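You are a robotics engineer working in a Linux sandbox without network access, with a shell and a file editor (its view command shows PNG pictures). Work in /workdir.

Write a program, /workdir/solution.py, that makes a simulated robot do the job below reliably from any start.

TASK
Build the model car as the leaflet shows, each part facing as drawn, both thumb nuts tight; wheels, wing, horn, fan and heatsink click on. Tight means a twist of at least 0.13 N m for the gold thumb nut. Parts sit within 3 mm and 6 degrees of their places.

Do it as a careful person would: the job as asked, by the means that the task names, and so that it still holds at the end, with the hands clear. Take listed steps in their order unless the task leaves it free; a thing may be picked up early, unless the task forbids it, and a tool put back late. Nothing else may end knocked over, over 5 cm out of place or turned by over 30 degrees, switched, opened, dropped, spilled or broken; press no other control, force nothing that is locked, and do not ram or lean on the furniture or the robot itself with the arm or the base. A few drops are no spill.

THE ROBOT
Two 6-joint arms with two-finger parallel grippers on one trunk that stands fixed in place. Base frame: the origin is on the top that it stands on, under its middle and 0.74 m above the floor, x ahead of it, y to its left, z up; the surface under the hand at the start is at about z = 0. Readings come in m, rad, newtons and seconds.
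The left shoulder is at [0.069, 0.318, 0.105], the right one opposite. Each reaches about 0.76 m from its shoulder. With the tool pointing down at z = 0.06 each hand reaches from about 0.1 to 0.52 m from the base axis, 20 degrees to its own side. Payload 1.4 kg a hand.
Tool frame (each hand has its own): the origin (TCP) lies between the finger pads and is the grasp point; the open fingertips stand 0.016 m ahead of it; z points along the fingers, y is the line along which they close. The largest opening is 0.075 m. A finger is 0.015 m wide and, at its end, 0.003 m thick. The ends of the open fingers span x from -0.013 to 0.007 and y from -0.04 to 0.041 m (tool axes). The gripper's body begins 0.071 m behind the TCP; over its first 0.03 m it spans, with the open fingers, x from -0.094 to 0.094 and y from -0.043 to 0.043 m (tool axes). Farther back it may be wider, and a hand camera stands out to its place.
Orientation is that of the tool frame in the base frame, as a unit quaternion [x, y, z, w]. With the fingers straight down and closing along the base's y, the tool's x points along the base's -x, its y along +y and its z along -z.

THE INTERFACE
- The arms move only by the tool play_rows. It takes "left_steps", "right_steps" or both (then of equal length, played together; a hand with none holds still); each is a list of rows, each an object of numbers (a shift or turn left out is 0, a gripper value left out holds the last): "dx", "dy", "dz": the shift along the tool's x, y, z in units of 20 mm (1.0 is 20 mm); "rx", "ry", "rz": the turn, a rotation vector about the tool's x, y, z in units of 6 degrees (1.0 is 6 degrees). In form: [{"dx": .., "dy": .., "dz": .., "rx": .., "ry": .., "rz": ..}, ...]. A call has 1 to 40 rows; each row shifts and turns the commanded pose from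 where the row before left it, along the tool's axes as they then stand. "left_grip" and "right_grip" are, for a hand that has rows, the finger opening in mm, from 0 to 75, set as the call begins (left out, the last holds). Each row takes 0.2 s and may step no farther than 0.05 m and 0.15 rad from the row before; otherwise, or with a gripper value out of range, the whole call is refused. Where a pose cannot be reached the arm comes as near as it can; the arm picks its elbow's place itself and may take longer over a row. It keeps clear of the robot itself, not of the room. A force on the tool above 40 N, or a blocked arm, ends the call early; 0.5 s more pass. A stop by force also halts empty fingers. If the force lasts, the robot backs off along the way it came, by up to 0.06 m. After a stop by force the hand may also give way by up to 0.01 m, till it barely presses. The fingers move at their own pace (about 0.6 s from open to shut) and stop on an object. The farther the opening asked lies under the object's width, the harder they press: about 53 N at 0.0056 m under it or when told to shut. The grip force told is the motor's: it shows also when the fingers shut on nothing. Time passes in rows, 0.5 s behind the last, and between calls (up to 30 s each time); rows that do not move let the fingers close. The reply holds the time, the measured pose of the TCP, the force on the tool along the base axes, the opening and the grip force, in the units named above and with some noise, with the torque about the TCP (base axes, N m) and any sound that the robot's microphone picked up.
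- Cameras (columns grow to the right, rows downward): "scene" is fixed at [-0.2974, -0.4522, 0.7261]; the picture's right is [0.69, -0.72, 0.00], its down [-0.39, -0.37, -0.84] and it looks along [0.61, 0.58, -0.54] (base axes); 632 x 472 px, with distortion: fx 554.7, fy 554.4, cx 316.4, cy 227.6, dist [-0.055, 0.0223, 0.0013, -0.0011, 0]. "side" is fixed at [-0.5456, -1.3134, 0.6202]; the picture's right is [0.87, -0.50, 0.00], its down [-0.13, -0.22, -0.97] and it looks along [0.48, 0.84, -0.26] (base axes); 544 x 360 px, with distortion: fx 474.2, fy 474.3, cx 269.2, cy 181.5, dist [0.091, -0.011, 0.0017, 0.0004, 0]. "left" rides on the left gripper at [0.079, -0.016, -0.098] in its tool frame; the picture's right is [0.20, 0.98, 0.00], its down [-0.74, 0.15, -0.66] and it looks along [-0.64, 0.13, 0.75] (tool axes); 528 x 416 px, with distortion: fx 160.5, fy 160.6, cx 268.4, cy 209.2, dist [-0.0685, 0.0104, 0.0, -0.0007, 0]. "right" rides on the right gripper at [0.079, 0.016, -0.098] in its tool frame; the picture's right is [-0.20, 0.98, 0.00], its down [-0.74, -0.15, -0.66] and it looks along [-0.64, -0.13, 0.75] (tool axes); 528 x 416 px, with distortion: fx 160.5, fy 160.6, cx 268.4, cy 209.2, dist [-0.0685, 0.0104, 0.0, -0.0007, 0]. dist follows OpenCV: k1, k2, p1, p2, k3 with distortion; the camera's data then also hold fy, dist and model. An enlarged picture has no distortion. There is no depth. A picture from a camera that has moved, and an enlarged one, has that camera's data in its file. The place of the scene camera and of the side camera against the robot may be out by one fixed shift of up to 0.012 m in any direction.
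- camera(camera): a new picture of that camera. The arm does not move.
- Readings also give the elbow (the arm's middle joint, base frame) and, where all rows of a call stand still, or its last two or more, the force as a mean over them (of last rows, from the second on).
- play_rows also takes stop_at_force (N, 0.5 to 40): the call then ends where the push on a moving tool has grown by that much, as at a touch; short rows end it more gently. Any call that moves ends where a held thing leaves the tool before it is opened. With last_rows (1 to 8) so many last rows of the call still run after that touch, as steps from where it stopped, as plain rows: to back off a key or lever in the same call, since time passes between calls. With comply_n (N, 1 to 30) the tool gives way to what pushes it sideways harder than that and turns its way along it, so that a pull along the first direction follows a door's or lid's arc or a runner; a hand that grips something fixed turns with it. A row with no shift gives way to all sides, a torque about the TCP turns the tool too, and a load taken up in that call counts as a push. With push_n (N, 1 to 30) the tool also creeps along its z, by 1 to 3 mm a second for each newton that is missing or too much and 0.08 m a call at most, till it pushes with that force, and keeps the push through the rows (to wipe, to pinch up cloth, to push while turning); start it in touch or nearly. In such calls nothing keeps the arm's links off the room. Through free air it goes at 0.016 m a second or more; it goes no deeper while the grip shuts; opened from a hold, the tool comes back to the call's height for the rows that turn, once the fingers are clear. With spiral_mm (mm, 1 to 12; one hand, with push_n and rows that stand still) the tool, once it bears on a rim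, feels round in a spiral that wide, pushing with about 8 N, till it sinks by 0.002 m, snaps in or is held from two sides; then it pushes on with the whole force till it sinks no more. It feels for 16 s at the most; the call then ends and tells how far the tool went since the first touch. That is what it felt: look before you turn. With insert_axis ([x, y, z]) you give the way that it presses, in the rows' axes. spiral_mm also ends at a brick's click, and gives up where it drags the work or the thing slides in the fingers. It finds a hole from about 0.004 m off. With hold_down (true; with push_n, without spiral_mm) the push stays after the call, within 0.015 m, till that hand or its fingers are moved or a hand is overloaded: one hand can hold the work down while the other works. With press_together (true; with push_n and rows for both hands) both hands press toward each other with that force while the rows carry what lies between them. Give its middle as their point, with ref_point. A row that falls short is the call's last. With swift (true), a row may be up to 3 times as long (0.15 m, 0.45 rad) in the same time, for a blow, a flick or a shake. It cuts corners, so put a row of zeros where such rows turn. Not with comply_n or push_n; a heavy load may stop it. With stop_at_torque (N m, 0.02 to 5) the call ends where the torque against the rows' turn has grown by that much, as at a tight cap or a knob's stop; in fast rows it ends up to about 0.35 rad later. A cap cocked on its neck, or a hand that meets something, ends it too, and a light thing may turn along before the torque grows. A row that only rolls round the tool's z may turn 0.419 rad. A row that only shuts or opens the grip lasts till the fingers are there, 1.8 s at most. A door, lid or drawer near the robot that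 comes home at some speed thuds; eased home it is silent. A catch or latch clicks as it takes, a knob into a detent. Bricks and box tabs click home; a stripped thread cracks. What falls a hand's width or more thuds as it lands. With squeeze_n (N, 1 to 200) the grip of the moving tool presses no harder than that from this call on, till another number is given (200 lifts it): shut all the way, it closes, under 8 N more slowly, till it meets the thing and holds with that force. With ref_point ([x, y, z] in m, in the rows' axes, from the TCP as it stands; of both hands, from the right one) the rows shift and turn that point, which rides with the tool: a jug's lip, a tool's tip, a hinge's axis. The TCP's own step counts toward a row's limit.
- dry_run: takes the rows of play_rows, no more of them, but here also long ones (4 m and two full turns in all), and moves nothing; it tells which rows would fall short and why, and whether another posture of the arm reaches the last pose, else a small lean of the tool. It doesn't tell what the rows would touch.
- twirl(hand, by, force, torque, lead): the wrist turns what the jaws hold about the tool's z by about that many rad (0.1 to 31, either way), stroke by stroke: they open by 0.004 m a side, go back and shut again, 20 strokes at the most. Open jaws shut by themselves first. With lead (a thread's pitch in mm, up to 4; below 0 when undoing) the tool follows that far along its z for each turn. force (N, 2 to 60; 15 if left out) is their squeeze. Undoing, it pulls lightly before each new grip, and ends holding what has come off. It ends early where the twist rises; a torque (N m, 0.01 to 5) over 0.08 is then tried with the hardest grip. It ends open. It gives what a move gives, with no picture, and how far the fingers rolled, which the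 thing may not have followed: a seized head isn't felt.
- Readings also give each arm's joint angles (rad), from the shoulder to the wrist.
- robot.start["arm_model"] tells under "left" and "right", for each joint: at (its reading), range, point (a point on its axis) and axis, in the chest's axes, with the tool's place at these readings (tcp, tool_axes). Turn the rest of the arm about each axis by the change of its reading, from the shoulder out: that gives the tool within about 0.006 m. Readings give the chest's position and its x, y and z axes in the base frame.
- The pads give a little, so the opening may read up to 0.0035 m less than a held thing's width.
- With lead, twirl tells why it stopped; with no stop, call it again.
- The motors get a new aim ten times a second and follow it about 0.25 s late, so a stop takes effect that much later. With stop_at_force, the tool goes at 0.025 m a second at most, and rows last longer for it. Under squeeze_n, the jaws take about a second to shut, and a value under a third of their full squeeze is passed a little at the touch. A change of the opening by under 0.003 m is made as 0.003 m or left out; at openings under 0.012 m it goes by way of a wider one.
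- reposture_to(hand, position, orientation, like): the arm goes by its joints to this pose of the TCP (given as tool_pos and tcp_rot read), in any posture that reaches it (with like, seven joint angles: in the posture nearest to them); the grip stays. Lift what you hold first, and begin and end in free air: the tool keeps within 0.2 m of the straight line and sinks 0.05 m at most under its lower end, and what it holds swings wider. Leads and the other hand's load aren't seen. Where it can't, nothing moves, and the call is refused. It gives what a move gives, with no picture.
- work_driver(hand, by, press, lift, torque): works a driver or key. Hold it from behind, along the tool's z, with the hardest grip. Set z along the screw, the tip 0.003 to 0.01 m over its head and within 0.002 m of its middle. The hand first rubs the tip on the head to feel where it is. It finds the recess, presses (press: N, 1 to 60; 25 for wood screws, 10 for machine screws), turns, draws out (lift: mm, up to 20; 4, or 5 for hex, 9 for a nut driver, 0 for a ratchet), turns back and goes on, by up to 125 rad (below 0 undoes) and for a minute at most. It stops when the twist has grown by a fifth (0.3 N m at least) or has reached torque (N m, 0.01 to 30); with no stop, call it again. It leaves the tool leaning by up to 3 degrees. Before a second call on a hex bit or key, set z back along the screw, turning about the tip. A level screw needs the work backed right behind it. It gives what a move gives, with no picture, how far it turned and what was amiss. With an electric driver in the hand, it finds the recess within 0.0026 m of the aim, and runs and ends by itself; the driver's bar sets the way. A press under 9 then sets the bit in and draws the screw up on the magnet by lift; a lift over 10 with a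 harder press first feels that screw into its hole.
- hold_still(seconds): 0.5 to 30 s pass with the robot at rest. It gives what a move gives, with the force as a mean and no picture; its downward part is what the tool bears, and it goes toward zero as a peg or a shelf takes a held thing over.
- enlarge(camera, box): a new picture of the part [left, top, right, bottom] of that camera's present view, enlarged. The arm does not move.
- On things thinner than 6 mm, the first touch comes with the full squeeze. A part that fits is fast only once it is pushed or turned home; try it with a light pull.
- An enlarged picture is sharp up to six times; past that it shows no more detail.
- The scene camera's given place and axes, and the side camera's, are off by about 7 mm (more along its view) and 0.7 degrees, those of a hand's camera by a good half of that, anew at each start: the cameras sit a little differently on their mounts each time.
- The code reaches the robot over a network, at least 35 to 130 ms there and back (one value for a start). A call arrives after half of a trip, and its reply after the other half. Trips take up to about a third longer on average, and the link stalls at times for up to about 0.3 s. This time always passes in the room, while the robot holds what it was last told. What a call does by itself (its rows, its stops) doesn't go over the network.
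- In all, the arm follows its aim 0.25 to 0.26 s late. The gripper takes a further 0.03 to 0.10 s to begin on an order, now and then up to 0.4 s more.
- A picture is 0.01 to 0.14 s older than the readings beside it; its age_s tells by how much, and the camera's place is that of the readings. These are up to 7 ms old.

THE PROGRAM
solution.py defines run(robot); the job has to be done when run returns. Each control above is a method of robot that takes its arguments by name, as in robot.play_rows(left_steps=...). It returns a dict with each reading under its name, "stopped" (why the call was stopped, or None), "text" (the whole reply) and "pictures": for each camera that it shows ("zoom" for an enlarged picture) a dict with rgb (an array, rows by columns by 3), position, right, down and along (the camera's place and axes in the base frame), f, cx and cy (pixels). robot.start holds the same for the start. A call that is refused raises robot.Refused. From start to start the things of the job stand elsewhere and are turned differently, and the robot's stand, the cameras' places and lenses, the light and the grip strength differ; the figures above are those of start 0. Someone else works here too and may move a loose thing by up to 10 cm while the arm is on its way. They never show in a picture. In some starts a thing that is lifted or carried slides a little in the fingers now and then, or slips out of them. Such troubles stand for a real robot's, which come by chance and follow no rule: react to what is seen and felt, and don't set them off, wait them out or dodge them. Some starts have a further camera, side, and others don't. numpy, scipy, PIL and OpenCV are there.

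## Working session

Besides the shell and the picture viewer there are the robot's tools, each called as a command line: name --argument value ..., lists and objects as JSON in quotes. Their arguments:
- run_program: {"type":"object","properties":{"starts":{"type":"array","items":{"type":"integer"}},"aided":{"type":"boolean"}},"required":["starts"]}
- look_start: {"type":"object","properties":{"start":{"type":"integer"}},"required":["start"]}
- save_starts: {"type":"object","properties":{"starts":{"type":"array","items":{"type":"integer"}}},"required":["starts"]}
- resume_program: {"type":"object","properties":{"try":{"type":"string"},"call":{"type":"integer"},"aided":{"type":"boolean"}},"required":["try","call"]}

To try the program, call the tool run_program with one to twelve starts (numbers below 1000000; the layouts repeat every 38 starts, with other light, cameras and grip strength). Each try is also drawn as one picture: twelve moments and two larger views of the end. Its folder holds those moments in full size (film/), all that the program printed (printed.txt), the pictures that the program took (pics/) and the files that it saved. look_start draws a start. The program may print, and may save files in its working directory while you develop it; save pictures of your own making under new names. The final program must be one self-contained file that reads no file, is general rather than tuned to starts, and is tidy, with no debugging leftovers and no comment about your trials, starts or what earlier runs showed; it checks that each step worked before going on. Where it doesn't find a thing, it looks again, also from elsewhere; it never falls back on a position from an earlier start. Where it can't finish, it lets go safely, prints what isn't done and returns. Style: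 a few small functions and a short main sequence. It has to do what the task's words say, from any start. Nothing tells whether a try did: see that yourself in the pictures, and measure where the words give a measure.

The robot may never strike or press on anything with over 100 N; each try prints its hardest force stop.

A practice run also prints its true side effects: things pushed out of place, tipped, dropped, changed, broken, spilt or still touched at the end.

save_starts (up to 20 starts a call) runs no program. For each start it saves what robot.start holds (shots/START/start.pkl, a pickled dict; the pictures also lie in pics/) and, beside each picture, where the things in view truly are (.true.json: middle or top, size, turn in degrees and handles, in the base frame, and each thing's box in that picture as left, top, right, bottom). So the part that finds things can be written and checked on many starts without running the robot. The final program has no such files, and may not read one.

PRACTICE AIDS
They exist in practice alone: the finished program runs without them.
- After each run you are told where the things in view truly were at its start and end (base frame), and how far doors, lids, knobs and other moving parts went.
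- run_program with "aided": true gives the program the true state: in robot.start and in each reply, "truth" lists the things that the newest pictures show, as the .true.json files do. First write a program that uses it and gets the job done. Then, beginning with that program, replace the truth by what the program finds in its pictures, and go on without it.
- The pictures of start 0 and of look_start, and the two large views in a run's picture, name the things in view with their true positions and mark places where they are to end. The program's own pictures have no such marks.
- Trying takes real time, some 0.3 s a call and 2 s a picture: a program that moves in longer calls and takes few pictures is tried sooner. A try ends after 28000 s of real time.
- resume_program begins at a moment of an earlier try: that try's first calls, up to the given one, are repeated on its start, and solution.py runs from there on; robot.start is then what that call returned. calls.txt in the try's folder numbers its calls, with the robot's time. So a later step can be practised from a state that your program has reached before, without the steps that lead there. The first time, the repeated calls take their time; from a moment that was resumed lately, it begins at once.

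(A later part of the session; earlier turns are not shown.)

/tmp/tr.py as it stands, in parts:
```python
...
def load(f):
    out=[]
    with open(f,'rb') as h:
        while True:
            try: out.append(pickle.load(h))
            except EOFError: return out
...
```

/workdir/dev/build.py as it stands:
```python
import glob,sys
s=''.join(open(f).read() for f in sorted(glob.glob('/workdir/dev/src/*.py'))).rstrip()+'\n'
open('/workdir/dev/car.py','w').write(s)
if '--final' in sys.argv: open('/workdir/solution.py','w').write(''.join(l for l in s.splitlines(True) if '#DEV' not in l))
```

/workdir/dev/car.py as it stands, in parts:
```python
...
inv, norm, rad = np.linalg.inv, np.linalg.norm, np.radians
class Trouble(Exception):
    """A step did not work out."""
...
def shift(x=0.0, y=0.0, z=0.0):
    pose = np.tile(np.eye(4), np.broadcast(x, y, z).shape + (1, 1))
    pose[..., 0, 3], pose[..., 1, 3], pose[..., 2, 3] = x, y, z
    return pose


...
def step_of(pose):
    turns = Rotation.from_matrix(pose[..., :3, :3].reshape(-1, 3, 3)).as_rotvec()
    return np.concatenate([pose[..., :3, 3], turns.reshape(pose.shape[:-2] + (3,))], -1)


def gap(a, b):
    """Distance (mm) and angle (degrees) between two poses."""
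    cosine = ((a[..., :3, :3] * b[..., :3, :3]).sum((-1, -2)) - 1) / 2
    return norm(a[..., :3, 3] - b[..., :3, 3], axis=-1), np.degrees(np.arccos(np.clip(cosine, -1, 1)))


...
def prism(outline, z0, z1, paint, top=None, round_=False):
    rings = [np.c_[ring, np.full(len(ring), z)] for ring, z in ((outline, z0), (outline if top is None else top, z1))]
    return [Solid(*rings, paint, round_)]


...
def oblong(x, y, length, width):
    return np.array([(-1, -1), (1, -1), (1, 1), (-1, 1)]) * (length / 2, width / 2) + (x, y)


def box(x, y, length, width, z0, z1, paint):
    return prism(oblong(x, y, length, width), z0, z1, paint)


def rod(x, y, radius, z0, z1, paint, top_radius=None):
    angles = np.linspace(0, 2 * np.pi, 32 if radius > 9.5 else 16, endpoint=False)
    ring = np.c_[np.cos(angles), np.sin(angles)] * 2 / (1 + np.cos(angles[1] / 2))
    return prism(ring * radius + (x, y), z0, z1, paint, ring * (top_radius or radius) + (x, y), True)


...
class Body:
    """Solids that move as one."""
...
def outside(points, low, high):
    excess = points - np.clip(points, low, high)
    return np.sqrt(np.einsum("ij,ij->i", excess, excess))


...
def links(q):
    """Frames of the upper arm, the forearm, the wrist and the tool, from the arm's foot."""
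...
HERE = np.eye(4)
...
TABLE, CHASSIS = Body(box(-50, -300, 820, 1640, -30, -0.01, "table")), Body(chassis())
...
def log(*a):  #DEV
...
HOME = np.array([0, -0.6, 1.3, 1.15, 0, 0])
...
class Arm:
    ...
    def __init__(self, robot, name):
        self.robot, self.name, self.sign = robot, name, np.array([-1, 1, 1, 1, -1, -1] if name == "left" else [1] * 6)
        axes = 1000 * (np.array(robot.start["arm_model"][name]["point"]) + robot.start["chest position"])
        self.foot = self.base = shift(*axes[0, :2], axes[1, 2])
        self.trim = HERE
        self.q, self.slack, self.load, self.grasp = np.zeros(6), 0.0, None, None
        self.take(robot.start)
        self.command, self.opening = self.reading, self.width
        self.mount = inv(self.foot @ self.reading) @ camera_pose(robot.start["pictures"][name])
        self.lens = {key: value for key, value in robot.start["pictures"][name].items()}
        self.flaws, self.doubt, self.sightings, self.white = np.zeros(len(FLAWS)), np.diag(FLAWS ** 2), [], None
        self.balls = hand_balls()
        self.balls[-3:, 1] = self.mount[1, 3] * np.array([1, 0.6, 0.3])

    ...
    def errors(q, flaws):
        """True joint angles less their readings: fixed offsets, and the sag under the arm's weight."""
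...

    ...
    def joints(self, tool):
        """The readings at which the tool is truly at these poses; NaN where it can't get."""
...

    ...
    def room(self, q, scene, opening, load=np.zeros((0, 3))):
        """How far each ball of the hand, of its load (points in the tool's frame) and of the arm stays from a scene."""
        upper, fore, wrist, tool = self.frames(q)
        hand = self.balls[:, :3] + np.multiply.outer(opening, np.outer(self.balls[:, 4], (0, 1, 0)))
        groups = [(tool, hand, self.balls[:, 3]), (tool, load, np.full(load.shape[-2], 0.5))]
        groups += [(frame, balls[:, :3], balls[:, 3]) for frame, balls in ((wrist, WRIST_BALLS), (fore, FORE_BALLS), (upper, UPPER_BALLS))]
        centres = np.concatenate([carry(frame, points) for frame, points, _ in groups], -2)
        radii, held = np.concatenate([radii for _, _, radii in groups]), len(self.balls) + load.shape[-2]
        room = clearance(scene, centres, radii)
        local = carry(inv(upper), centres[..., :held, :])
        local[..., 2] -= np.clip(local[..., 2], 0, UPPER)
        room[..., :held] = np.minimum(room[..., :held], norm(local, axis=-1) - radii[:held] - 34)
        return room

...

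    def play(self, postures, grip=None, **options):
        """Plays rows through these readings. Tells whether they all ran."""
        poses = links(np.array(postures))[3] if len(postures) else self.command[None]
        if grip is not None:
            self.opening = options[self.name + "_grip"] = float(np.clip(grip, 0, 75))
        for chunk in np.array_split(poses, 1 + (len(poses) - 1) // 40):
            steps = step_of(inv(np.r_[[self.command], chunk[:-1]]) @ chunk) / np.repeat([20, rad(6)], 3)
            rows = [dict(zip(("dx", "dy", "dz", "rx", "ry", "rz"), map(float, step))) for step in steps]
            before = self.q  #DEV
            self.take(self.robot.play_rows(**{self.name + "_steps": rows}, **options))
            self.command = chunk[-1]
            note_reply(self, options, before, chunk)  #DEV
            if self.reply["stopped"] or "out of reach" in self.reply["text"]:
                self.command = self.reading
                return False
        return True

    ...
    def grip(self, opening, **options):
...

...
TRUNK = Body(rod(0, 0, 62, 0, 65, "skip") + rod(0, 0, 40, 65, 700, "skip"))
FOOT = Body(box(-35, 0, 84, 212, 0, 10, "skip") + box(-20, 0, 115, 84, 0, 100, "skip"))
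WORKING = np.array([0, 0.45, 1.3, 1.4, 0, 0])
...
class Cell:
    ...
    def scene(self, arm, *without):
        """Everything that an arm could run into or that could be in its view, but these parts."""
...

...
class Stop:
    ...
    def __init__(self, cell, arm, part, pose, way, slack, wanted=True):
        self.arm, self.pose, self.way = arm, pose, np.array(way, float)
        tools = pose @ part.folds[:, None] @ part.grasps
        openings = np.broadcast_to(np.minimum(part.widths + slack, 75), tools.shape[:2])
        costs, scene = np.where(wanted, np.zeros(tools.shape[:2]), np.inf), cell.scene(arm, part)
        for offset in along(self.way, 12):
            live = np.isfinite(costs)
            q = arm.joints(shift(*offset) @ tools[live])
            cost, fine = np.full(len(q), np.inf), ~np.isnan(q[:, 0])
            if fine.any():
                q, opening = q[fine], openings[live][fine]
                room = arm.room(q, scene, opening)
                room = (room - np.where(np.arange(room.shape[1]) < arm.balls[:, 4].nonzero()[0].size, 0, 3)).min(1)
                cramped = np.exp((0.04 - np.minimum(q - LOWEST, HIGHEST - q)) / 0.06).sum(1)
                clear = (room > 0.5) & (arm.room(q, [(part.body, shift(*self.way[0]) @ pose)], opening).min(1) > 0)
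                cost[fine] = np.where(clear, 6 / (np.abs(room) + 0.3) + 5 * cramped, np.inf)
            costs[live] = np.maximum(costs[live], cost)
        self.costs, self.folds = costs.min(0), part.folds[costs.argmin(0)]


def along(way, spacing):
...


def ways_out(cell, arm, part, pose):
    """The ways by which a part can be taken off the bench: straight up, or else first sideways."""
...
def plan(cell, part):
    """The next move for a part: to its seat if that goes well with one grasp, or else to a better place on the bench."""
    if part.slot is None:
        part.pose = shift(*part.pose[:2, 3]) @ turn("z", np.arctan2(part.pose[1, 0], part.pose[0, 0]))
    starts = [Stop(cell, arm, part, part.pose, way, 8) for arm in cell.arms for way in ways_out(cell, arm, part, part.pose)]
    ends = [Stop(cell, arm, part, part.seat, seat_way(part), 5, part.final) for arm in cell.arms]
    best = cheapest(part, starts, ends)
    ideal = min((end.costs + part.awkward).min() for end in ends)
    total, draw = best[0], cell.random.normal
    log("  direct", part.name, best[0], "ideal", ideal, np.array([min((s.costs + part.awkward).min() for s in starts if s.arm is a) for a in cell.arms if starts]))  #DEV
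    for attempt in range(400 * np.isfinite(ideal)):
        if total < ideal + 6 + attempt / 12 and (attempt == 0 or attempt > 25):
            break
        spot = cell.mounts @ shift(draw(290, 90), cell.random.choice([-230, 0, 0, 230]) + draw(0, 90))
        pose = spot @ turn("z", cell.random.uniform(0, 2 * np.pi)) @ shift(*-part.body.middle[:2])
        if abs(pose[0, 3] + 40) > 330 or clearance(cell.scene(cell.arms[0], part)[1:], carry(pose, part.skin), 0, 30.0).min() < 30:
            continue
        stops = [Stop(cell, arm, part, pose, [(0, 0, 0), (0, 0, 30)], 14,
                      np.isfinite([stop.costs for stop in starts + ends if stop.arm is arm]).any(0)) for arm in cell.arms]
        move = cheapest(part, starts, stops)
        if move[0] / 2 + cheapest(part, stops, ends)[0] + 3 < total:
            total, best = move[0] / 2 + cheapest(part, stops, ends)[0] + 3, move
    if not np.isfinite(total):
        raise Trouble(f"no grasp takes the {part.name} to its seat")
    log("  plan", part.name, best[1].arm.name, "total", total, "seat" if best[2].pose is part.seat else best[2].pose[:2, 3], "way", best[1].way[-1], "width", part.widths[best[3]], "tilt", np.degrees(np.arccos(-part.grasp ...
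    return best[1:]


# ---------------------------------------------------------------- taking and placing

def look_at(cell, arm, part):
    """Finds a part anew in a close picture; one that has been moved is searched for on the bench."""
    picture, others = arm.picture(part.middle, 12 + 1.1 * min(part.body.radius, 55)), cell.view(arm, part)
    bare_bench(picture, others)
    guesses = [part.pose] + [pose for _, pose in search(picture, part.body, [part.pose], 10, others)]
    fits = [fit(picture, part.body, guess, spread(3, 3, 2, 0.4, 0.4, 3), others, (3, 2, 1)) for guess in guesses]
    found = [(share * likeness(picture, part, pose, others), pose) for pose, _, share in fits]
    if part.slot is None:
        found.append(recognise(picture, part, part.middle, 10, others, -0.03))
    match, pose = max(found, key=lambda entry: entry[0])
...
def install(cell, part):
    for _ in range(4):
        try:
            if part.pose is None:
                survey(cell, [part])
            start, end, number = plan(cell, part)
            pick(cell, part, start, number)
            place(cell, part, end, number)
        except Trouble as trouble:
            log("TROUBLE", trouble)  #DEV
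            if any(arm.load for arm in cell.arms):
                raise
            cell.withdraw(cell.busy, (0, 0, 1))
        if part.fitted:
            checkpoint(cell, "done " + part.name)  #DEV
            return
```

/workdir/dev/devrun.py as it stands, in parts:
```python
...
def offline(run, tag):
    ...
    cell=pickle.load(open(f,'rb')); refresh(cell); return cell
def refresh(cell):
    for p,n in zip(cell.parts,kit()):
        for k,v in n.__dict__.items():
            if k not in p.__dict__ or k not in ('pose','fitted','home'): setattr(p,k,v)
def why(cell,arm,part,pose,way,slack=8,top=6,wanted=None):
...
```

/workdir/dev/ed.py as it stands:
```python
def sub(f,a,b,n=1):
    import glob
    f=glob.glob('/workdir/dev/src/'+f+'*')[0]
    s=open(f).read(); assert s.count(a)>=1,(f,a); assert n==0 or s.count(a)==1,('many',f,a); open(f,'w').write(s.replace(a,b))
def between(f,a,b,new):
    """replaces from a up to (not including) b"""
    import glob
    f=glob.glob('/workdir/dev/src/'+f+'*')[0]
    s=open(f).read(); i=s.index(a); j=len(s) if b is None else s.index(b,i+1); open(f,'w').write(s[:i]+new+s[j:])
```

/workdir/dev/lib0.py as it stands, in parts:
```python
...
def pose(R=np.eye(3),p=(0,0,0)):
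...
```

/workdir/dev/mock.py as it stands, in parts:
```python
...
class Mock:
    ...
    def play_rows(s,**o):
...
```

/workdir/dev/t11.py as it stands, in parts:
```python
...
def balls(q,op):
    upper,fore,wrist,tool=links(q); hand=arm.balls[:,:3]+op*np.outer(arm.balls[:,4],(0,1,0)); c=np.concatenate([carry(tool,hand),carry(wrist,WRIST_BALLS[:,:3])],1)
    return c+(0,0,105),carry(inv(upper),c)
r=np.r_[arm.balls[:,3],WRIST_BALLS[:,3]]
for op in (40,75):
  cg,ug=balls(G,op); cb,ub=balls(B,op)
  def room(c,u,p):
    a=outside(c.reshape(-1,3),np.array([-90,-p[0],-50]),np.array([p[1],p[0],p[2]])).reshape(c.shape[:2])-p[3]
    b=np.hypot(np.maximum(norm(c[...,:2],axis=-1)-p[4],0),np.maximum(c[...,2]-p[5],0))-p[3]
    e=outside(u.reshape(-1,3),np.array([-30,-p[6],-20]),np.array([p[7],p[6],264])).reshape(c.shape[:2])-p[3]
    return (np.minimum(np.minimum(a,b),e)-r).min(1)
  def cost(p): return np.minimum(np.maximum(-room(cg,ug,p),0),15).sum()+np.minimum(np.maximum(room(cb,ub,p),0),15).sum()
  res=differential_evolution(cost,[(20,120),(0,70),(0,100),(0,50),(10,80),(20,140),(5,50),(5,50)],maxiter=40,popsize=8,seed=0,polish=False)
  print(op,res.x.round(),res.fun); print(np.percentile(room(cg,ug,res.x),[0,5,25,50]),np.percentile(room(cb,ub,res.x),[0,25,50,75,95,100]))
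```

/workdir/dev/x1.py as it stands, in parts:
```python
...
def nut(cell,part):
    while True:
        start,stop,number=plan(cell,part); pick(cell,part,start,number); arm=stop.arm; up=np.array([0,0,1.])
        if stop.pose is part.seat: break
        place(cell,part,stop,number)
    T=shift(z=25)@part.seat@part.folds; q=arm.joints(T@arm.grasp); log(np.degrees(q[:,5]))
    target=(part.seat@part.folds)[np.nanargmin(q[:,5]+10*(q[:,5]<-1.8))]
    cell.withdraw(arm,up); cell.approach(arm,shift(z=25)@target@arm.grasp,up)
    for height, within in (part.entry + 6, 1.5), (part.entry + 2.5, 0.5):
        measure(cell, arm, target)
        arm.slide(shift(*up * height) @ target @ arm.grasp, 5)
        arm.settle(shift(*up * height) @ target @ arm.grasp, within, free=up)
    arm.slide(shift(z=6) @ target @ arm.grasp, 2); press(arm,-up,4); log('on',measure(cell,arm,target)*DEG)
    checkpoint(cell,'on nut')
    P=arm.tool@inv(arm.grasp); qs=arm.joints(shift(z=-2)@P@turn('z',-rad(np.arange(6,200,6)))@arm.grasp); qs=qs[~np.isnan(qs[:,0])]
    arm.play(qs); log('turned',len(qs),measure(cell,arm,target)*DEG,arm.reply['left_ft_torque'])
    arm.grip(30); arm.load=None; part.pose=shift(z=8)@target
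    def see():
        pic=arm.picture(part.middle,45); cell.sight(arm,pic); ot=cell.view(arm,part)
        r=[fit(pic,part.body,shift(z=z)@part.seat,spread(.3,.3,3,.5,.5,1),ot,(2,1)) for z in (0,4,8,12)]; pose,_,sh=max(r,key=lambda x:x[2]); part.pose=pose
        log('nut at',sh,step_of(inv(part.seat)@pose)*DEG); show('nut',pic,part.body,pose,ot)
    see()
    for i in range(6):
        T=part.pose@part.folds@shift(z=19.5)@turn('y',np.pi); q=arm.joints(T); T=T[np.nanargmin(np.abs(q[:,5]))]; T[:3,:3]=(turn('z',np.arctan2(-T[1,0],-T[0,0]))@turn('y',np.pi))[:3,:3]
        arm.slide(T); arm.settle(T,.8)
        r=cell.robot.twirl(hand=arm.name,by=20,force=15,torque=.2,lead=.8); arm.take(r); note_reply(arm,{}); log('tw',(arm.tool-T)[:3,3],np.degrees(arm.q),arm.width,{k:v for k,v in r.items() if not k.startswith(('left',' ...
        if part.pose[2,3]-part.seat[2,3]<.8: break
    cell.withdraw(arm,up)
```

```bash
cd /workdir/dev; export OMP_NUM_THREADS=1; python3 - <<'F'
s=open('t11.py').read()
s=s.replace("for op in (40,75)","for op in (40,)")
s=s.replace("a=outside(c.reshape(-1,3),np.array([-90,-p[0],-50]),np.array([p[1],p[0],p[2]])).reshape(c.shape[:2])-p[3]",
"S=prism(oblong(p[1]-60,0,120,2*p[0]),0,p[2],'skip',oblong(p[9]-60,0,120,2*p[8]))[0]; a=(c@S.normals.T-S.levels).max(-1)-p[3]")
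s=s.replace("[(20,120),(0,70),(0,100),(0,50),(10,80),(20,140),(5,50),(5,50)],maxiter=40","[(80,140),(0,70),(40,130),(0,25),(10,80),(20,140),(5,50),(5,50),(10,100),(0,60)],maxiter=90")
open('t11.py','w').write(s)
F
time python3 t11.py
```

```text
40 [ 81.  24.  48.   8.  35. 116.  13.  29.  96.  21.] 303.35767335274284
[-17.15  -6.27   0.33   4.14] [-19.4   -3.97  -1.19   1.06   5.93  19.78]
real	0m46.060s
user	0m41.306s
sys	0m4.624s
```

```bash
cd /workdir/dev; export OMP_NUM_THREADS=1; cat > /tmp/e.py <<'F'
import sys; sys.path.insert(0,'/workdir/dev')
from ed import *
sub('60','''FOOT = Body(box(-35, 0, 84, 212, 0, 10, "skip") + box(-20, 0, 115, 84, 0, 100, "skip"))''',
'''FOOT = Body(box(-27, 0, 100, 208, 0, 52, "skip") + box(-40, 0, 75, 84, 0, 100, "skip") + rod(0, 0, 41, 0, 116, "skip"))''')
sub('50','''    def play(self, postures, grip=None, **options):''','''    def rows(self, poses):
        steps = step_of(inv(np.r_[[self.command], poses[:-1]]) @ poses) / np.repeat([20, rad(6)], 3)
        return {self.name + "_steps": [dict(zip(("dx", "dy", "dz", "rx", "ry", "rz"), map(float, step))) for step in steps]}

    def allows(self, tool):
        """Whether the robot's own guard lets the hand come to a pose."""
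        q = self.joints(tool)
        above = np.r_[q[0], HOME[1:]]
        postures = np.r_[np.linspace(self.q, above, 9)[1:], np.linspace(above, q, 9)[1:]]
        return "last pose" not in self.robot.dry_run(**self.rows(links(postures)[3]))["text"]

    def play(self, postures, grip=None, **options):''')
between('50','''            steps = step_of(inv(np.r_[[self.command], chunk''','''            before = self.q  #DEV''','')
sub('50','''self.robot.play_rows(**{self.name + "_steps": rows}, **options)''','''self.robot.play_rows(**self.rows(chunk), **options)''')
sub('50','''self.q, self.slack, self.load, self.grasp = np.zeros(6), 0.0, None, None''','''self.q, self.slack, self.load, self.grasp, self.shunned = np.zeros(6), 0.0, None, None, []''')
sub('80','''        for offset in along(self.way, 12):''','''        for tool in arm.shunned:
            far, turned = gap(tools, tool)
            costs += 25 * np.exp(-(far / 20) ** 2 - (turned / 20) ** 2)
        for offset in along(self.way, 12):''')
sub('80','''            costs[live] = np.maximum(costs[live], cost)
        self.costs, self.folds = costs.min(0), part.folds[costs.argmin(0)]
''','''            worst[live] = np.maximum(worst[live], cost)
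        costs += worst
        self.costs, self.folds, self.tools = costs.min(0), part.folds[costs.argmin(0)], tools[costs.argmin(0), range(len(part.grasps))]
''')
sub('80','''            live = np.isfinite(costs)''','''            live = np.isfinite(costs + worst)''')
sub('80','''        for tool in arm.shunned:''','''        worst = np.zeros(costs.shape)
        for tool in arm.shunned:''')
sub('80','''    return best[1:]
''','''    return best[1:]


def sound_plan(cell, part):
    """A move at both ends of which the robot's guard lets the hand be."""
    for _ in range(12):
        start, end, number = plan(cell, part)
        barred = [stop.tools[number] for stop in (start, end) if not stop.arm.allows(stop.tools[number])]
        if not barred:
            return start, end, number
        log("  barred")  #DEV
        start.arm.shunned += barred
    raise Trouble(f"the hands can't get at the {part.name}")
''')
sub('90','start, end, number = plan(cell, part)','start, end, number = sound_plan(cell, part)')
F
python3 /tmp/e.py; sed -i 's/start,stop,number=plan/start,stop,number=sound_plan/' x1.py
python3 - <<'F'
s=open('devrun.py').read()
s=s.replace("def refresh(cell):\n","def refresh(cell):\n    for a in cell.arms: a.__dict__.setdefault('shunned',[])\n")
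open('devrun.py','w').write(s)
F
cd ..; python3 dev/build.py; cd dev; python3 -c "
from devrun import *
cell=offline('022','done_strap'); s,e,n=plan(cell,cell.parts[10]); print(np.degrees(s.arm.joints(s.tools[n])))"; cd ..;  dev/res 022 done_strap "import x1; x1.nut(cell,cell.parts[10])"
```

```text
[0 t0 c2]   direct thumb nut inf ideal 1.15 [inf inf]
022_start0 514Traceback (most recent call last):
  File "<string>", line 3, in <module>
    cell=offline('022','done_strap'); s,e,n=plan(cell,cell.parts[10]); print(np.degrees(s.arm.joints(s.tools[n])))
                                            ~~~~^^^^^^^^^^^^^^^^^^^^^
  File "/workdir/dev/car.py", line 1180, in plan
    raise Trouble(f"no grasp takes the {part.name} to its seat")
car.Trouble: no grasp takes the thumb nut to its seat
```

resume_program --try "022_start0" --call 514

```text
start 0: the program ran to its end; ended at 697 s after 0 calls; force stops 0; side effects: none; picture: runs/027_start0/film.png
truly, at the start (base frame, m): car motor middle [0.17, 0.039, 0.022], turned -103.0 degrees; steering servo middle [0.493, 0.254, 0.017], turned -130.0 degrees; yellow receiver middle [0.176, 0.287, 0.009], turned 139.0 degrees; green speed controller middle [0.3, 0.454, 0.012], turned -92.0 degrees; hardcase battery middle [0.259, 0.048, 0.012], turned -89.0 degrees; battery strap middle [0.245, 0.23, 0.012], turned -90.0 degrees; front bumper middle [0.075, 0.486, 0.008], turned 56.0 degrees; body post middle [0.475, 0.59, 0.04], turned -90.0 degrees; body post middle [0.475, 0.54, 0.04], turned -90.0 degrees; aerial tube middle [0.474, 0.487, 0.061], turned -90.0 degrees; motor heatsink middle [0.477, -0.203, 0.009], turned -142.0 degrees; steering horn middle [0.474, 0.4, 0.006], turned 89.0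 degrees; cooling fan middle [0.543, 0.563, 0.006], turned 17.0 degrees; gold thumb nut middle [0.123, 0.357, 0.007], turned -25.0 degrees; gold thumb nut middle [0.409, 0.444, 0.007], turned -63.0 degrees; rear wing middle [0.339, -0.066, 0.011], turned 3.0 degrees
truly, at the end (base frame, m): car motor middle [0.385, 0.103, 0.055], turned -90.0 degrees; steering servo middle [0.421, 0.298, 0.05], turned -90.0 degrees; yellow receiver middle [0.421, 0.244, 0.042], turned 90.0 degrees; green speed controller middle [0.422, 0.187, 0.045], turned 90.0 degrees; hardcase battery middle [0.362, 0.222, 0.045], turned -90.0 degrees; battery strap middle [0.362, 0.222, 0.059], turned -90.0 degrees; front bumper middle [0.39, 0.393, 0.041], turned -90.0 degrees; body post middle [0.475, 0.59, 0.04], turned -90.0 degrees; body post middle [0.475, 0.54, 0.04], turned -90.0 degrees; aerial tube middle [0.474, 0.487, 0.061], turned -90.0 degrees; motor heatsink middle [0.398, 0.104, 0.08], turned -90.0 degrees; steering horn middle [0.413, 0.308, 0.067], turned -89.0 degrees; cooling fan middle [0.421, 0.187, 0.06], turned 0.0 degrees; rear wing middle [0.339, -0.066, 0.011], turned 3.0 degrees; car wheel middle [0.44, -0.061, 0.034], turned -90.0 degrees; car wheel middle [0.52, -0.061, 0.034], turned -90.0 degrees
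```

```bash
cd /workdir; W=400 dev/lg
```

```text
[514 t0 c12] CRASH Traceback (most recent call last):
 File "/workdir/dev/devrun.py", line 25, in guard
 try: return f(*a)
 ~^^^^
 File "solution.py", line 5, in go
 import x1; x1.nut(cell,cell.parts[10])
 ~~~~~~^^^^^^^^^^^^^^^^^^^^^
 File "/workdir/dev/x1.py", line 4, in nut
 start,stop,number=sound_plan(cell,part); pick(cell,part,start,number); arm=stop.arm; up=np.array([0,0,1.])
 ~~~~~~~~~~^^^^^^^^^^^
 File "/workdir/dev/car.py", line 1188, in sound_plan
 start, end, number = plan(cell, part)
 ~~~~^^^^^^^^^^^^
 File "/workdir/dev/car.py", line 1180, in plan
 raise Trouble(f"no grasp takes the {part.name} to its seat")
car.Trouble: no grasp takes the thumb nut to its seat
```

```bash
cd /workdir/dev; export OMP_NUM_THREADS=1; python3 -c "
from devrun import *
cell=offline('022','done_strap'); p=cell.parts[10]; a=cell.arms[0]; print(p.pose[:3,3], (inv(a.base@shift(*a.flaws[:2],-105))@p.pose)[:3,3], a.flaws[:6], (inv(cell.mounts)@p.pose)[:3,3], a.foot[:3,3])
print(ways_out(cell,a,p,p.pose))
why(cell,a,p,p.pose,[(0,0,0),(0,0,40)])"
```

```text
[-266.39  126.84   -1.32] [42.21 55.58 -1.22] [ 2.67  2.17 -6.64  0.   -0.02 -0.01] [126.06 358.04  -1.32] [ 60.1 300.1 104.9]
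[[(0, 0, 0), (0, 0, 40)]]
left reachable at 0: 609 all way: 561 of 2160
  room -6.4 tilt 36.0 step 0 ball 56 finger FOOT [ 68.  11. 136.  64.   3.  -6.] own -2.9
  room -8.2 tilt 36.0 step 0 ball 56 finger FOOT [ 68.  10. 137.  64.   3.  -6.] own -4.4
  room -10.0 tilt 0.0 step 0 ball 40 finger FOOT [ 68. -36. 151.  60.  -1. -22.] own -5.4
  room -10.0 tilt 0.0 step 0 ball 40 finger FOOT [ 67. -37. 152.  59.  -1. -22.] own -6.3
  room -10.5 tilt 36.0 step 0 ball 56 finger FOOT [ 68.  10. 138.  63.   3.  -6.] own -6.4
  room -11.1 tilt 0.0 step 1 ball 69 [ -7.  32. -74.] SELF [ 67. -37. 151.  61.  -1. -23.] own -7.1
```

```bash
cd /workdir; cat > dev/x2.py <<'F'
from devrun import *
def go(cell):
    p=cell.parts[10]; a=cell.arms[0]
    G=(p.pose@p.folds[:,None]@p.grasps).reshape(-1,4,4); q=a.joints(G); ok=~np.isnan(q[:,0]); G=G[ok]; q=q[ok]
    sc=[e for e in cell.scene(a,p) if e[0] is not FOOT]; R=a.room(q,sc[:1],30).min(1)
    out=[]
    a.grip(30)
    for g,qq,r in zip(G,q,R):
        if r>-12: out.append((g,qq,a.allows(g)))
    pickle.dump(out,open('nut.pkl','wb')); log(len(out),sum(o[2] for o in out))
F
dev/res 022 done_strap "import x2; x2.go(cell)"; cd dev; python3 -c "import x2"
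```

```text
022_start0 514
```

resume_program --try "022_start0" --call 514

```text
start 0: the program ran to its end; ended at 702 s after 58 calls; force stops 0; side effects: none; picture: runs/028_start0/film.png
truly, at the start (base frame, m): car motor middle [0.17, 0.039, 0.022], turned -103.0 degrees; steering servo middle [0.493, 0.254, 0.017], turned -130.0 degrees; yellow receiver middle [0.176, 0.287, 0.009], turned 139.0 degrees; green speed controller middle [0.3, 0.454, 0.012], turned -92.0 degrees; hardcase battery middle [0.259, 0.048, 0.012], turned -89.0 degrees; battery strap middle [0.245, 0.23, 0.012], turned -90.0 degrees; front bumper middle [0.075, 0.486, 0.008], turned 56.0 degrees; body post middle [0.475, 0.59, 0.04], turned -90.0 degrees; body post middle [0.475, 0.54, 0.04], turned -90.0 degrees; aerial tube middle [0.474, 0.487, 0.061], turned -90.0 degrees; motor heatsink middle [0.477, -0.203, 0.009], turned -142.0 degrees; steering horn middle [0.474, 0.4, 0.006], turned 89.0 degrees; cooling fan middle [0.543, 0.563, 0.006], turned 17.0 degrees; gold thumb nut middle [0.123, 0.357, 0.007], turned -25.0 degrees; gold thumb nut middle [0.409, 0.444, 0.007], turned -63.0 degrees; rear wing middle [0.339, -0.066, 0.011], turned 3.0 degrees
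truly, at the end (base frame, m): car motor middle [0.385, 0.103, 0.055], turned -90.0 degrees; steering servo middle [0.421, 0.298, 0.05], turned -90.0 degrees; yellow receiver middle [0.421, 0.244, 0.042], turned 90.0 degrees; green speed controller middle [0.422, 0.187, 0.045], turned 90.0 degrees; hardcase battery middle [0.362, 0.222, 0.045], turned -90.0 degrees; battery strap middle [0.362, 0.222, 0.059], turned -90.0 degrees; front bumper middle [0.39, 0.393, 0.041], turned -90.0 degrees; body post middle [0.475, 0.59, 0.04], turned -90.0 degrees; body post middle [0.475, 0.54, 0.04], turned -90.0 degrees; aerial tube middle [0.474, 0.487, 0.061], turned -90.0 degrees; motor heatsink middle [0.398, 0.104, 0.08], turned -90.0 degrees; steering horn middle [0.413, 0.308, 0.067], turned -89.0 degrees; cooling fan middle [0.421, 0.187, 0.06], turned 0.0 degrees; rear wing middle [0.339, -0.066, 0.011], turned 3.0 degrees; car wheel middle [0.44, -0.061, 0.034], turned -90.0 degrees; car wheel middle [0.52, -0.061, 0.034], turned -90.0 degrees
```

```bash
cd /workdir; W=400 dev/lg; cd dev; python3 -c "
from devrun import *
import glob
o=pickle.load(open(sorted(glob.glob('../runs/*/nut.pkl'))[-1],'rb')); cell=offline('022','done_strap'); p=cell.parts[10]; a=cell.arms[0]
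for g,q,ok in o:
    if ok: print(np.degrees(q).round(), np.degrees(np.arccos(-g[2,2])).round(), g[2,3].round(1), a.room(q,cell.scene(a,p),30).min().round(1), a.room(q,[(TABLE,HERE)],30).min().round(1), a.room(q,[(p.body,p.pose)],30).min().round(1))" | head -40
```

```text
[572 t698 c1] 57 0
```

```bash
cd /workdir/dev; cat starts.py | head -30; cat mock.py | head -40; python3 - <<'F'
import json,numpy as np
L=json.load(open('layouts.json'))
print(type(L), list(L)[:3] if isinstance(L,dict) else len(L))
for k,v in L.items():
    s=[]
    for t in v:
        m=np.array(t['middle'][:2])*1000
        for sy in (1,-1):
            d=m-(60,300*sy)
            if np.hypot(*d)<135: s.append((t['name'].split()[-1],d.round().astype(int).tolist(),round(np.hypot(*d))))
        if np.hypot(*m)<150: s.append((t['name'].split()[-1],'T',m.round().astype(int).tolist()))
    if s: print(k,len(v),s)
F
```

```text
from cal import *
import json
L=json.load(open('/workdir/dev/layouts.json'))
def chassis_at(k):
    c=[t for t in L[str(k%38)] if 'aerial' in t['name']][0]['centre']; return np.round((np.array(c[:2])*1000-[84,257])/10)*10
def startpic(k,cam):
    s=pickle.load(open(f'/workdir/shots/{k}/start.pkl','rb'))['pictures'].get(cam)
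    if s is None: return None
    T=np.eye(4); T[:3]=np.c_[s['right'],s['down'],s['along'],np.array(s['position'])*1000]
    return Picture(s,shift(*-chassis_at(k),0)@T)
def vload(f):
    d=pickle.load(open(f,'rb')); p=Picture(dict(rgb=cv2.imdecode(d['png'],1),f=d['focal'][0],fy=d['focal'][1],cx=d['centre'][0]+.5,cy=d['centre'][1]+.5,dist=d['lens']),d['pose']); p.at=d['at']; p.extra=d.get('extra'); return p
def others_of(p):
    K={q.name:q.body for q in kit()}; K.update(TABLE=TABLE,CHASSIS=CHASSIS,RACKS=RACKS,ROOM=ROOM)
    return [(K[b] if isinstance(b,str) else b,q) for b,q in p.extra]
"""Ideal robot without contacts, for shaking out crashes."""
from starts import *
import car
class Mock:
    class Refused(Exception): pass
    def __init__(s,k,render=True):
        s.start=pickle.load(open(f'/workdir/shots/{k}/start.pkl','rb')); s.r=dict(s.start); s.world=shift(*-chassis_at(k),0)
        s.arms={n:Arm(s,n) for n in ('left','right')}; s.parts=truth(k); s.render=render
        for a in s.arms.values(): a.base=s.world@a.foot
    def play_rows(s,**o):
        for n,a in s.arms.items():
            if n+'_steps' in o:
                T=a.reading
                for r in o[n+'_steps']:
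                    v=np.array([r[k] for k in ('dx','dy','dz','rx','ry','rz')])*np.repeat([20,rad(6)],3); assert norm(v[:3])<50 and norm(v[3:])<.15+(.27 if norm(v[:5])<1e-6 else 0),v
                    T=T@motion(v)
                a.reading=T; a.q=solve(T); a.width=o.get(n+'_grip',a.width); q=a.q*a.sign+[0,0,0,0,np.pi/2,0]
                s.r=dict(s.r); s.r[n+'_joint angles']=np.insert(q,2,0); s.r[n+'_tool_pos']=(a.foot@T)[:3,3]/1000; s.r[n+'_width']=a.width/1000; s.r['time_s']+=.8+.2*len(o[n+'_steps']); s.r['text']=''
        return s.r
    def shot(s,n,d):
        a=s.arms[n]; p=Picture(d,a.tool@a.mount); h,w=d['rgb'].shape[:2]; uv=np.mgrid[:h:2,:w:2][::-1].reshape(2,-1).T+.5
        sc=[(TABLE,HERE),(CHASSIS,HERE),(RACKS,HERE),(Body(fingers(a.width,'black')),a.tool)]+[(q.body,q.pose) for q in s.parts if q.pose is not None]
        _,pa,no=cast(sc,p.pose[:3,3],p.rays(uv)); names,i=np.unique(pa,return_inverse=True)
        c=np.nan_to_num(np.array([PAINTS[x] for x in names],float),nan=110)[i]*(.7+.3*no[:,2:]+.1*no[:,:1])
        return dict(d,rgb=cv2.resize(c.reshape(h//2,w//2,3).astype(np.uint8),(w,h)))
    def camera(s,camera): return dict(pictures={camera:s.shot(camera,s.start['pictures'][camera]) if camera in s.arms else s.start['pictures'][camera]})
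    def enlarge(s,camera,box):
        d=s.start['pictures'][camera]; z=528/(box[2]-box[0]); e=dict(rgb=d['rgb'],f=d['f']*z,cx=(d['cx']-box[0])*z,cy=(d['cy']-box[1])*z)
        return dict(pictures=dict(zoom=s.shot(camera,e)))
def truth(k):
    parts=kit(); c=chassis_at(k); T=list(L[str(k%38)])
    for p in parts:
        if p.slot is not None: p.pose=p.slot; continue
        t=[t for t in T if t['name'].endswith(p.name)]
        if t:
            t=t[0]; T.remove(t); m=p.body.middle; p.pose=shift(*(np.array(t['centre'][:2])*1000-c),0)@turn('z',rad(t.get('turn',t.get('yaw',0))+90))@shift(-m[0],-m[1])
    return parts
<class 'dict'> ['0', '1', '2']Traceback (most recent call last):
  File "<stdin>", line 7, in <module>
KeyError: 'middle'
```

```bash
cd /workdir/dev; python3 - <<'F'
import json,numpy as np
L=json.load(open('layouts.json'))
for k,v in L.items():
    s=[]
    for t in v:
        m=np.array(t['centre'][:2])*1000
        for sy in (1,-1):
            d=m-(60,300*sy)
            if np.hypot(*d)<135: s.append((t['name'].split()[-1],d.round().astype(int).tolist(),round(np.hypot(*d))))
        if np.hypot(*m)<150: s.append((t['name'].split()[-1],'T',m.round().astype(int).tolist()))
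    if s: print(k,len(v),s)
F
```

```text
0 16 [('receiver', [116, -13], 117), ('nut', [63, 57], 85)]
2 16 [('battery', 'T', [140, -53])]
4 16 [('motor', 'T', [117, -75]), ('battery', 'T', [103, 76])]
7 16 [('servo', 'T', [126, 9])]
8 16 [('controller', [62, 112], 128)]
10 16 [('motor', 'T', [140, 40])]
12 16 [('strap', [85, 80], 117), ('heatsink', 'T', [77, 76])]
16 16 [('nut', [132, -27], 135)]
17 16 [('motor', 'T', [115, 70])]
18 16 [('horn', [97, 41], 105)]
19 16 [('battery', 'T', [131, -3])]
20 16 [('motor', 'T', [105, -77]), ('servo', [124, -44], 132)]
22 16 [('servo', [104, 57], 119)]
23 16 [('motor', [103, 61], 120), ('bumper', [121, 33], 125)]
24 16 [('battery', 'T', [120, -22]), ('nut', [105, -28], 109)]
25 16 [('motor', 'T', [103, 2])]
26 16 [('strap', [85, 30], 90)]
28 16 [('motor', 'T', [126, -68]), ('servo', [118, 8], 118)]
29 16 [('heatsink', 'T', [115, -70])]
30 16 [('battery', 'T', [99, -104]), ('fan', 'T', [144, -23])]
31 16 [('heatsink', [116, -9], 116)]
32 16 [('battery', [106, -72], 128), ('heatsink', [76, 95], 122)]
33 16 [('motor', 'T', [76, -127]), ('receiver', 'T', [-10, 126]), ('battery', 'T', [106, -15])]
34 16 [('battery', 'T', [81, -111]), ('nut', [93, 54], 108)]
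36 16 [('battery', 'T', [140, -51]), ('fan', [35, -117], 122)]
```

```bash
cd /workdir/dev; export OMP_NUM_THREADS=1; python3 - <<'F'
s=open('t11.py').read()
s=s.replace("upper,fore,wrist,tool=links(q);","upper,fore,wrist,tool=links(q+arm.errors(q,arm.flaws));")
s=s.replace("S=prism(oblong(p[1]-60,0,120,2*p[0]),0,p[2],'skip',oblong(p[9]-60,0,120,2*p[8]))[0]; a=(c@S.normals.T-S.levels).max(-1)-p[3]","a=outside(c.reshape(-1,3),np.array([-90,-p[0],-50]),np.array([p[1],p[0],p[2]])).reshape(c.shape[:2])-p[3]").replace(",(10,100),(0,60)]","]").replace("(80,140),(0,70),(40,130)","(30,140),(0,70),(10,130)")
s+="print(arm.flaws*np.r_[DEG, DEG, [57.3] * 9], step_of(inv(cell.mounts)@arm.base))"
open('t11.py','w').write(s)
F
time python3 t11.py
```

```text
40 [ 89.  18.  59.   0.  15. 111.  23.  22.] 262.1687102743694
[-8.62 -3.85 -0.1   3.67] [-9.97 -3.89 -1.84  1.14  5.43 18.23]
[ 2.67  2.17 -6.64  0.14 -1.32 -0.44 -0.71  0.25 -1.76 -0.46 -0.15 -0.05  0.03  0.57  4.85  0.16 -0.1   0.33  0.    0.34 -0.27] [ 81.17 300.29 104.9    0.     0.     0.  ]
real	0m10.170s
user	0m10.003s
sys	0m0.141s
```

```bash
cd /workdir/dev; export OMP_NUM_THREADS=1; cat > /tmp/e.py <<'F'
import sys; sys.path.insert(0,'/workdir/dev')
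from ed import *
sub('60','''FOOT = Body(box(-27, 0, 100, 208, 0, 52, "skip") + box(-40, 0, 75, 84, 0, 100, "skip") + rod(0, 0, 41, 0, 116, "skip"))''',
'''FOOT = Body(box(-35, 0, 84, 212, 0, 10, "skip") + box(-30, 0, 94, 176, 0, 57, "skip") + box(-28, 0, 100, 70, 0, 108, "skip"))''')
sub('50','radii[:held] - 34)','radii[:held] - 28)')
F
python3 /tmp/e.py; cd ..; python3 dev/build.py; cd dev; python3 -c "
from devrun import *
cell=offline('022','done_strap'); s,e,n=plan(cell,cell.parts[11]); print(np.degrees(s.arm.joints(s.tools[n])));  s,e,n=plan(cell,cell.parts[10])" 2>&1 | tail -8; cd ..;  dev/res 022 done_strap "import x1; x1.nut(cell,cell.parts[11])"
```

```text
[0 t0 c1]   direct thumb nut inf ideal 1.15 [inf inf]
Traceback (most recent call last):
  File "<string>", line 3, in <module>
    cell=offline('022','done_strap'); s,e,n=plan(cell,cell.parts[11]); print(np.degrees(s.arm.joints(s.tools[n])));  s,e,n=plan(cell,cell.parts[10])
                                                                                                                           ~~~~^^^^^^^^^^^^^^^^^^^^^
  File "/workdir/dev/car.py", line 1180, in plan
    raise Trouble(f"no grasp takes the {part.name} to its seat")
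car.Trouble: no grasp takes the thumb nut to its seat
022_start0 514
```

```bash
cd /workdir/dev; export OMP_NUM_THREADS=1; python3 -c "
from devrun import *
cell=offline('022','done_strap'); p=cell.parts[11]; a=cell.arms[0]; print(p.pose[:3,3], cell.parts[10].pose[:3,3])
print(ways_out(cell,a,p,p.pose))
why(cell,a,p,p.pose,[(0,0,0),(0,0,40)])"
```

```text
[ 16.61 214.78  -0.98] [-266.39  126.84   -1.32]
[[(0, 0, 0), (0, 0, 40)]]
left reachable at 0: 482 all way: 457 of 2160
  room 5.4 tilt 0.0 step 0 ball 5 finger TABLE [ 31.  20. 104.  51.  -1. -98.] own 3.8
  room 5.4 tilt 0.0 step 0 ball 5 finger TABLE [ 31.  23. 101.  52.  -1. -83.] own 3.8
  room 5.4 tilt 0.0 step 0 ball 5 finger TABLE [ 30.  27.  94.  54.  -0. -54.] own 3.8
  room 5.4 tilt 0.0 step 0 ball 5 finger TABLE [ 31.  25.  97.  53.  -0. -68.] own 3.8
  room 5.1 tilt 0.0 step 0 ball 48 finger bumper [  31.   18.  107.   50.   -1. -114.] own 3.8
  room 4.8 tilt 12.0 step 0 ball 1 finger TABLE [  37.   15.  114.   42.   11. -108.] own 3.8
```

resume_program --try "022_start0" --call 514

```text
start 0: the program ran to its end; ended at 934 s after 89 calls; force stops 0; side effects: none; picture: runs/029_start0/film.png
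truly, at the start (base frame, m): car motor middle [0.17, 0.039, 0.022], turned -103.0 degrees; steering servo middle [0.493, 0.254, 0.017], turned -130.0 degrees; yellow receiver middle [0.176, 0.287, 0.009], turned 139.0 degrees; green speed controller middle [0.3, 0.454, 0.012], turned -92.0 degrees; hardcase battery middle [0.259, 0.048, 0.012], turned -89.0 degrees; battery strap middle [0.245, 0.23, 0.012], turned -90.0 degrees; front bumper middle [0.075, 0.486, 0.008], turned 56.0 degrees; body post middle [0.475, 0.59, 0.04], turned -90.0 degrees; body post middle [0.475, 0.54, 0.04], turned -90.0 degrees; aerial tube middle [0.474, 0.487, 0.061], turned -90.0 degrees; motor heatsink middle [0.477, -0.203, 0.009], turned -142.0 degrees; steering horn middle [0.474, 0.4, 0.006], turned 89.0 degrees; cooling fan middle [0.543, 0.563, 0.006], turned 17.0 degrees; gold thumb nut middle [0.123, 0.357, 0.007], turned -25.0 degrees; gold thumb nut middle [0.409, 0.444, 0.007], turned -63.0 degrees; rear wing middle [0.339, -0.066, 0.011], turned 3.0 degrees
truly, at the end (base frame, m): car motor middle [0.383, 0.107, 0.055], turned -90.0 degrees; steering servo middle [0.42, 0.3, 0.05], turned -90.0 degrees; yellow receiver middle [0.42, 0.247, 0.042], turned 90.0 degrees; green speed controller middle [0.421, 0.19, 0.045], turned 90.0 degrees; hardcase battery middle [0.361, 0.226, 0.045], turned -90.0 degrees; battery strap middle [0.362, 0.225, 0.059], turned -90.0 degrees; front bumper middle [0.39, 0.397, 0.041], turned -90.0 degrees; body post middle [0.475, 0.59, 0.04], turned -90.0 degrees; body post middle [0.475, 0.54, 0.04], turned -90.0 degrees; aerial tube middle [0.474, 0.487, 0.061], turned -90.0 degrees; motor heatsink middle [0.396, 0.048, 0.048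], turned 131.0 degrees; steering horn middle [0.412, 0.31, 0.067], turned -89.0 degrees; cooling fan middle [0.42, 0.19, 0.06], turned 0.0 degrees; gold thumb nut middle [0.361, 0.166, 0.072], turned -71.0 degrees; rear wing middle [0.339, -0.066, 0.011], turned 3.0 degrees; car wheel middle [0.44, -0.061, 0.034], turned -90.0 degrees
```

```bash
cd /workdir; W=500 dev/lg
```

```text
[514 t0 c1] plan thumb nut left total 3.01 seat way [0. 0. 40.] width 22 tilt 0.0 awk 0.53 1.6 0.88
[519 t703 c1] look thumb nut [0.61 0.6 0.56] [2.42 -1.09 -0.06 0.07 0.11 0.46] at [18.9 213.46 -0.06 0.08 0.11 -5.2 ]
[521 t705 c1] look thumb nut [0.57 0.57 0.56] [0.1 0.13 -0.74 -0.39 0.04 -1.04] at [19.02 213.58 -0.8 -0.31 0.16 -6.24]
[526 t711 c1] gripped 20.6 of 22 opening 46 near [0. 0. 17.14] [0.56 0.13 -0.97]
[528 t712 c1] in hand 0.64 [-1.34 0.03 0.37 -0.61 -1.29 0. ]
[528 t712 c1] [-107.41 nan nan nan nan nan nan nan 116.45 100.82 85.83 71.4 57.44 43.86 30.54 17.41 4.37 -8.66 -21.79 -35.08 -48.65 -62.57 -76.94 -91.87]
[532 t717 c1] in hand 0.74 [-0.08 0.13 -0.06 -0.16 0.35 0. ]
[534 t718 c1] in hand 0.74 [-0.02 -0.02 0.05 -0.09 0.46 -0.03]
[538 t723 c1] pressed 4 {} moved [-0.33 0.42 -0.99] F [3.1, 0.0, 4.4]
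[539 t723 c2] in hand 0.74 [-0.08 -0.04 0.06 -0.05 -0.21 0.02]
[539 t723 c2] on [-0.04 0.19 8.76 0.19 -0.02 -0.26]
[542 t730 c2] in hand 0.74 [0.18 -0.03 -0.21 0.06 0.03 0.03]
[542 t730 c2] turned 33 [-0.3 -0.31 3.03 0.14 0.66 162.34] [0.0, -0.05, -0.04]
[544 t732 c2] nut at 0.53 [-0.07 -0.04 3.99 -0.09 0.08 0.06]
[547 t809 c2] NOTE left None ['fingers rolled: 1.798', 'strokes: 5'] F [0.0, -0.7, 2.7]
[547 t809 c2] tw [-1.33 -10.03 -5.33] [-34.16 5.71 107.93 61.12 0.79 117.56] 74.6 {'stopped': None, 'time_s': 809.2, 'fingers rolled': 1.798, 'strokes': 5, 'pictures': {}}
[549 t809 c2] nut at 0.58 [0.12 0.28 2.95 -0.3 0.18 0.15]
[552 t885 c2] NOTE left the grip shut on nothing ['fingers rolled: 1.763', 'strokes: 3', 'stopped: the grip shut on nothing'] F [-3.2, 1.0, 2.7]
[552 t885 c2] tw [-4.14 2.43 -11.81] [-33.2 7.15 108.09 62.66 -0.41 116.06] 31.6 {'stopped': 'the grip shut on nothing', 'time_s': 884.9, 'fingers rolled': 1.763, 'strokes': 3, 'pictures': {}}
[554 t885 c3] nut at 0.63 [-0.35 -0.23 3.39 -0.21 0.09 -0.03]
[555 t892 c3] NOTE left stopped in row 27 (left hand): the held thing left the tool; the commanded pose is now the measured one ['stopped in row 27 (left hand): the held thing left the tool; the commanded pose is now the measured one'] F [-0.5, 0.2, -0.5]
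[564 t900 c3] NOTE left the jaws are shut, and hold nothing ['fingers rolled: 0.0', 'strokes: 0', 'stopped: the jaws are shut, and hold nothing'] F [3.8, -3.9, -1.2]
[564 t900 c3] tw [11.61 -7.49 -1.88] [-25.77 19.21 90.43 62.18 1.07 3.96] 0.0 {'stopped': 'the jaws are shut, and hold nothing', 'time_s': 900.5, 'fingers rolled': 0.0, 'strokes': 0, 'pictures': {}}
[566 t900 c3] nut at 0.62 [-0.94 0.29 2.01 -0.39 -0.89 0. ]
[576 t911 c3] NOTE left the jaws are shut, and hold nothing ['fingers rolled: 0.0', 'strokes: 0', 'stopped: the jaws are shut, and hold nothing'] F [5.5, -3.0, 0.6]
[576 t911 c3] tw [13.05 -7.8 -1.46] [-25.75 19.15 90.72 61.79 1.07 3.99] 0.0 {'stopped': 'the jaws are shut, and hold nothing', 'time_s': 910.7, 'fingers rolled': 0.0, 'strokes': 0, 'pictures': {}}
[578 t911 c3] nut at 0.59 [-0.74 0.07 2.76 -0.42 -0.76 0.11]
[588 t921 c3] NOTE left the jaws are shut, and hold nothing ['fingers rolled: 0.0', 'strokes: 0', 'stopped: the jaws are shut, and hold nothing'] F [2.6, -1.7, -1.3]
[588 t921 c3] tw [12.99 -7.27 -2.16] [-25.61 19.27 90.57 61.94 1.02 3.89] 0.0 {'stopped': 'the jaws are shut, and hold nothing', 'time_s': 921.0, 'fingers rolled': 0.0, 'strokes': 0, 'pictures': {}}
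[590 t921 c3] nut at 0.6 [-0.57 0.45 2.45 -0.66 -0.6 0.01]
[600 t931 c3] NOTE left the jaws are shut, and hold nothing ['fingers rolled: 0.0', 'strokes: 0', 'stopped: the jaws are shut, and hold nothing'] F [3.8, -3.9, -1.3]
[600 t931 c3] tw [12.68 -7.61 -1.83] [-25.66 19.29 90.54 62. 1.01 3.97] 0.0 {'stopped': 'the jaws are shut, and hold nothing', 'time_s': 931.3, 'fingers rolled': 0.0, 'strokes': 0, 'pictures': {}}
[602 t931 c4] nut at 0.6 [-0.61 0.32 2.89 -0.53 -0.63 0.1 ]
```

```bash
cd /workdir; ls runs/029_start0/*.jpg | xargs -n1 basename | tr '\n' ' '; dev/mv 029 3 0.8 5 6 7 8 9 10; grep sight runs/029_start0/log.txt | cut -c1-120
```

```text
v001_look_thumb_nut.jpg v002_look_thumb_nut.jpg v003_hand_thumb_nut.jpg v004_hand_thumb_nut.jpg v005_hand_thumb_nut.jpg v006_hand_thumb_nut.jpg v007_hand_thumb_nut.jpg v008_nut.jpg v009_sight.jpg v010_nut.jpg v011_nut.jpg v012_sight.jpg v013_nut.jpg v014_sight.jpg v015_nut.jpg v016_sight.jpg v017_nut.jpg v018_sight.jpg v019_nut.jpg [532 t717 c1]   sight left 0.58 tcp off [-0.76  0.1   0.22 -0.02 -0.04  0.17]
[534 t718 c1]   sight left 0.6 tcp off [-0.23  0.08  0.03 -0.02  0.    0.04]
[539 t723 c2]   sight left 0.62 tcp off [-0.05 -0.18 -0.32  0.01 -0.02  0.01]
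[542 t730 c2]   sight left 0.57 tcp off [-0.9  -0.46 -0.22 -0.01 -0.14  0.04]
[544 t732 c2]   sight left 0.6 tcp off [-0.65  0.81  0.53 -0.02 -0.01 -0.17]
[549 t809 c2]   sight left 0.44 tcp off [-0.68  0.22 -0.26 -0.09  0.    0.17]
[554 t885 c2]   sight left 0.45 tcp off [-1.12  0.73 -0.41 -0.18 -0.06  0.16]
[566 t900 c3]   sight left 0.4 tcp off [-1.55  0.7  -0.39 -0.05 -0.2  -0.09]
[578 t911 c3]   sight left 0.4 tcp off [-0.83  0.71  0.01 -0.03 -0.12 -0.24]
[590 t921 c3]   sight left 0.38 tcp off [-1.33  0.3  -0.14  0.03 -0.15 -0.13]
[602 t931 c3]   sight left 0.44 tcp off [-0.85  0.35  0.05 -0.01 -0.1  -0.1 ]
```

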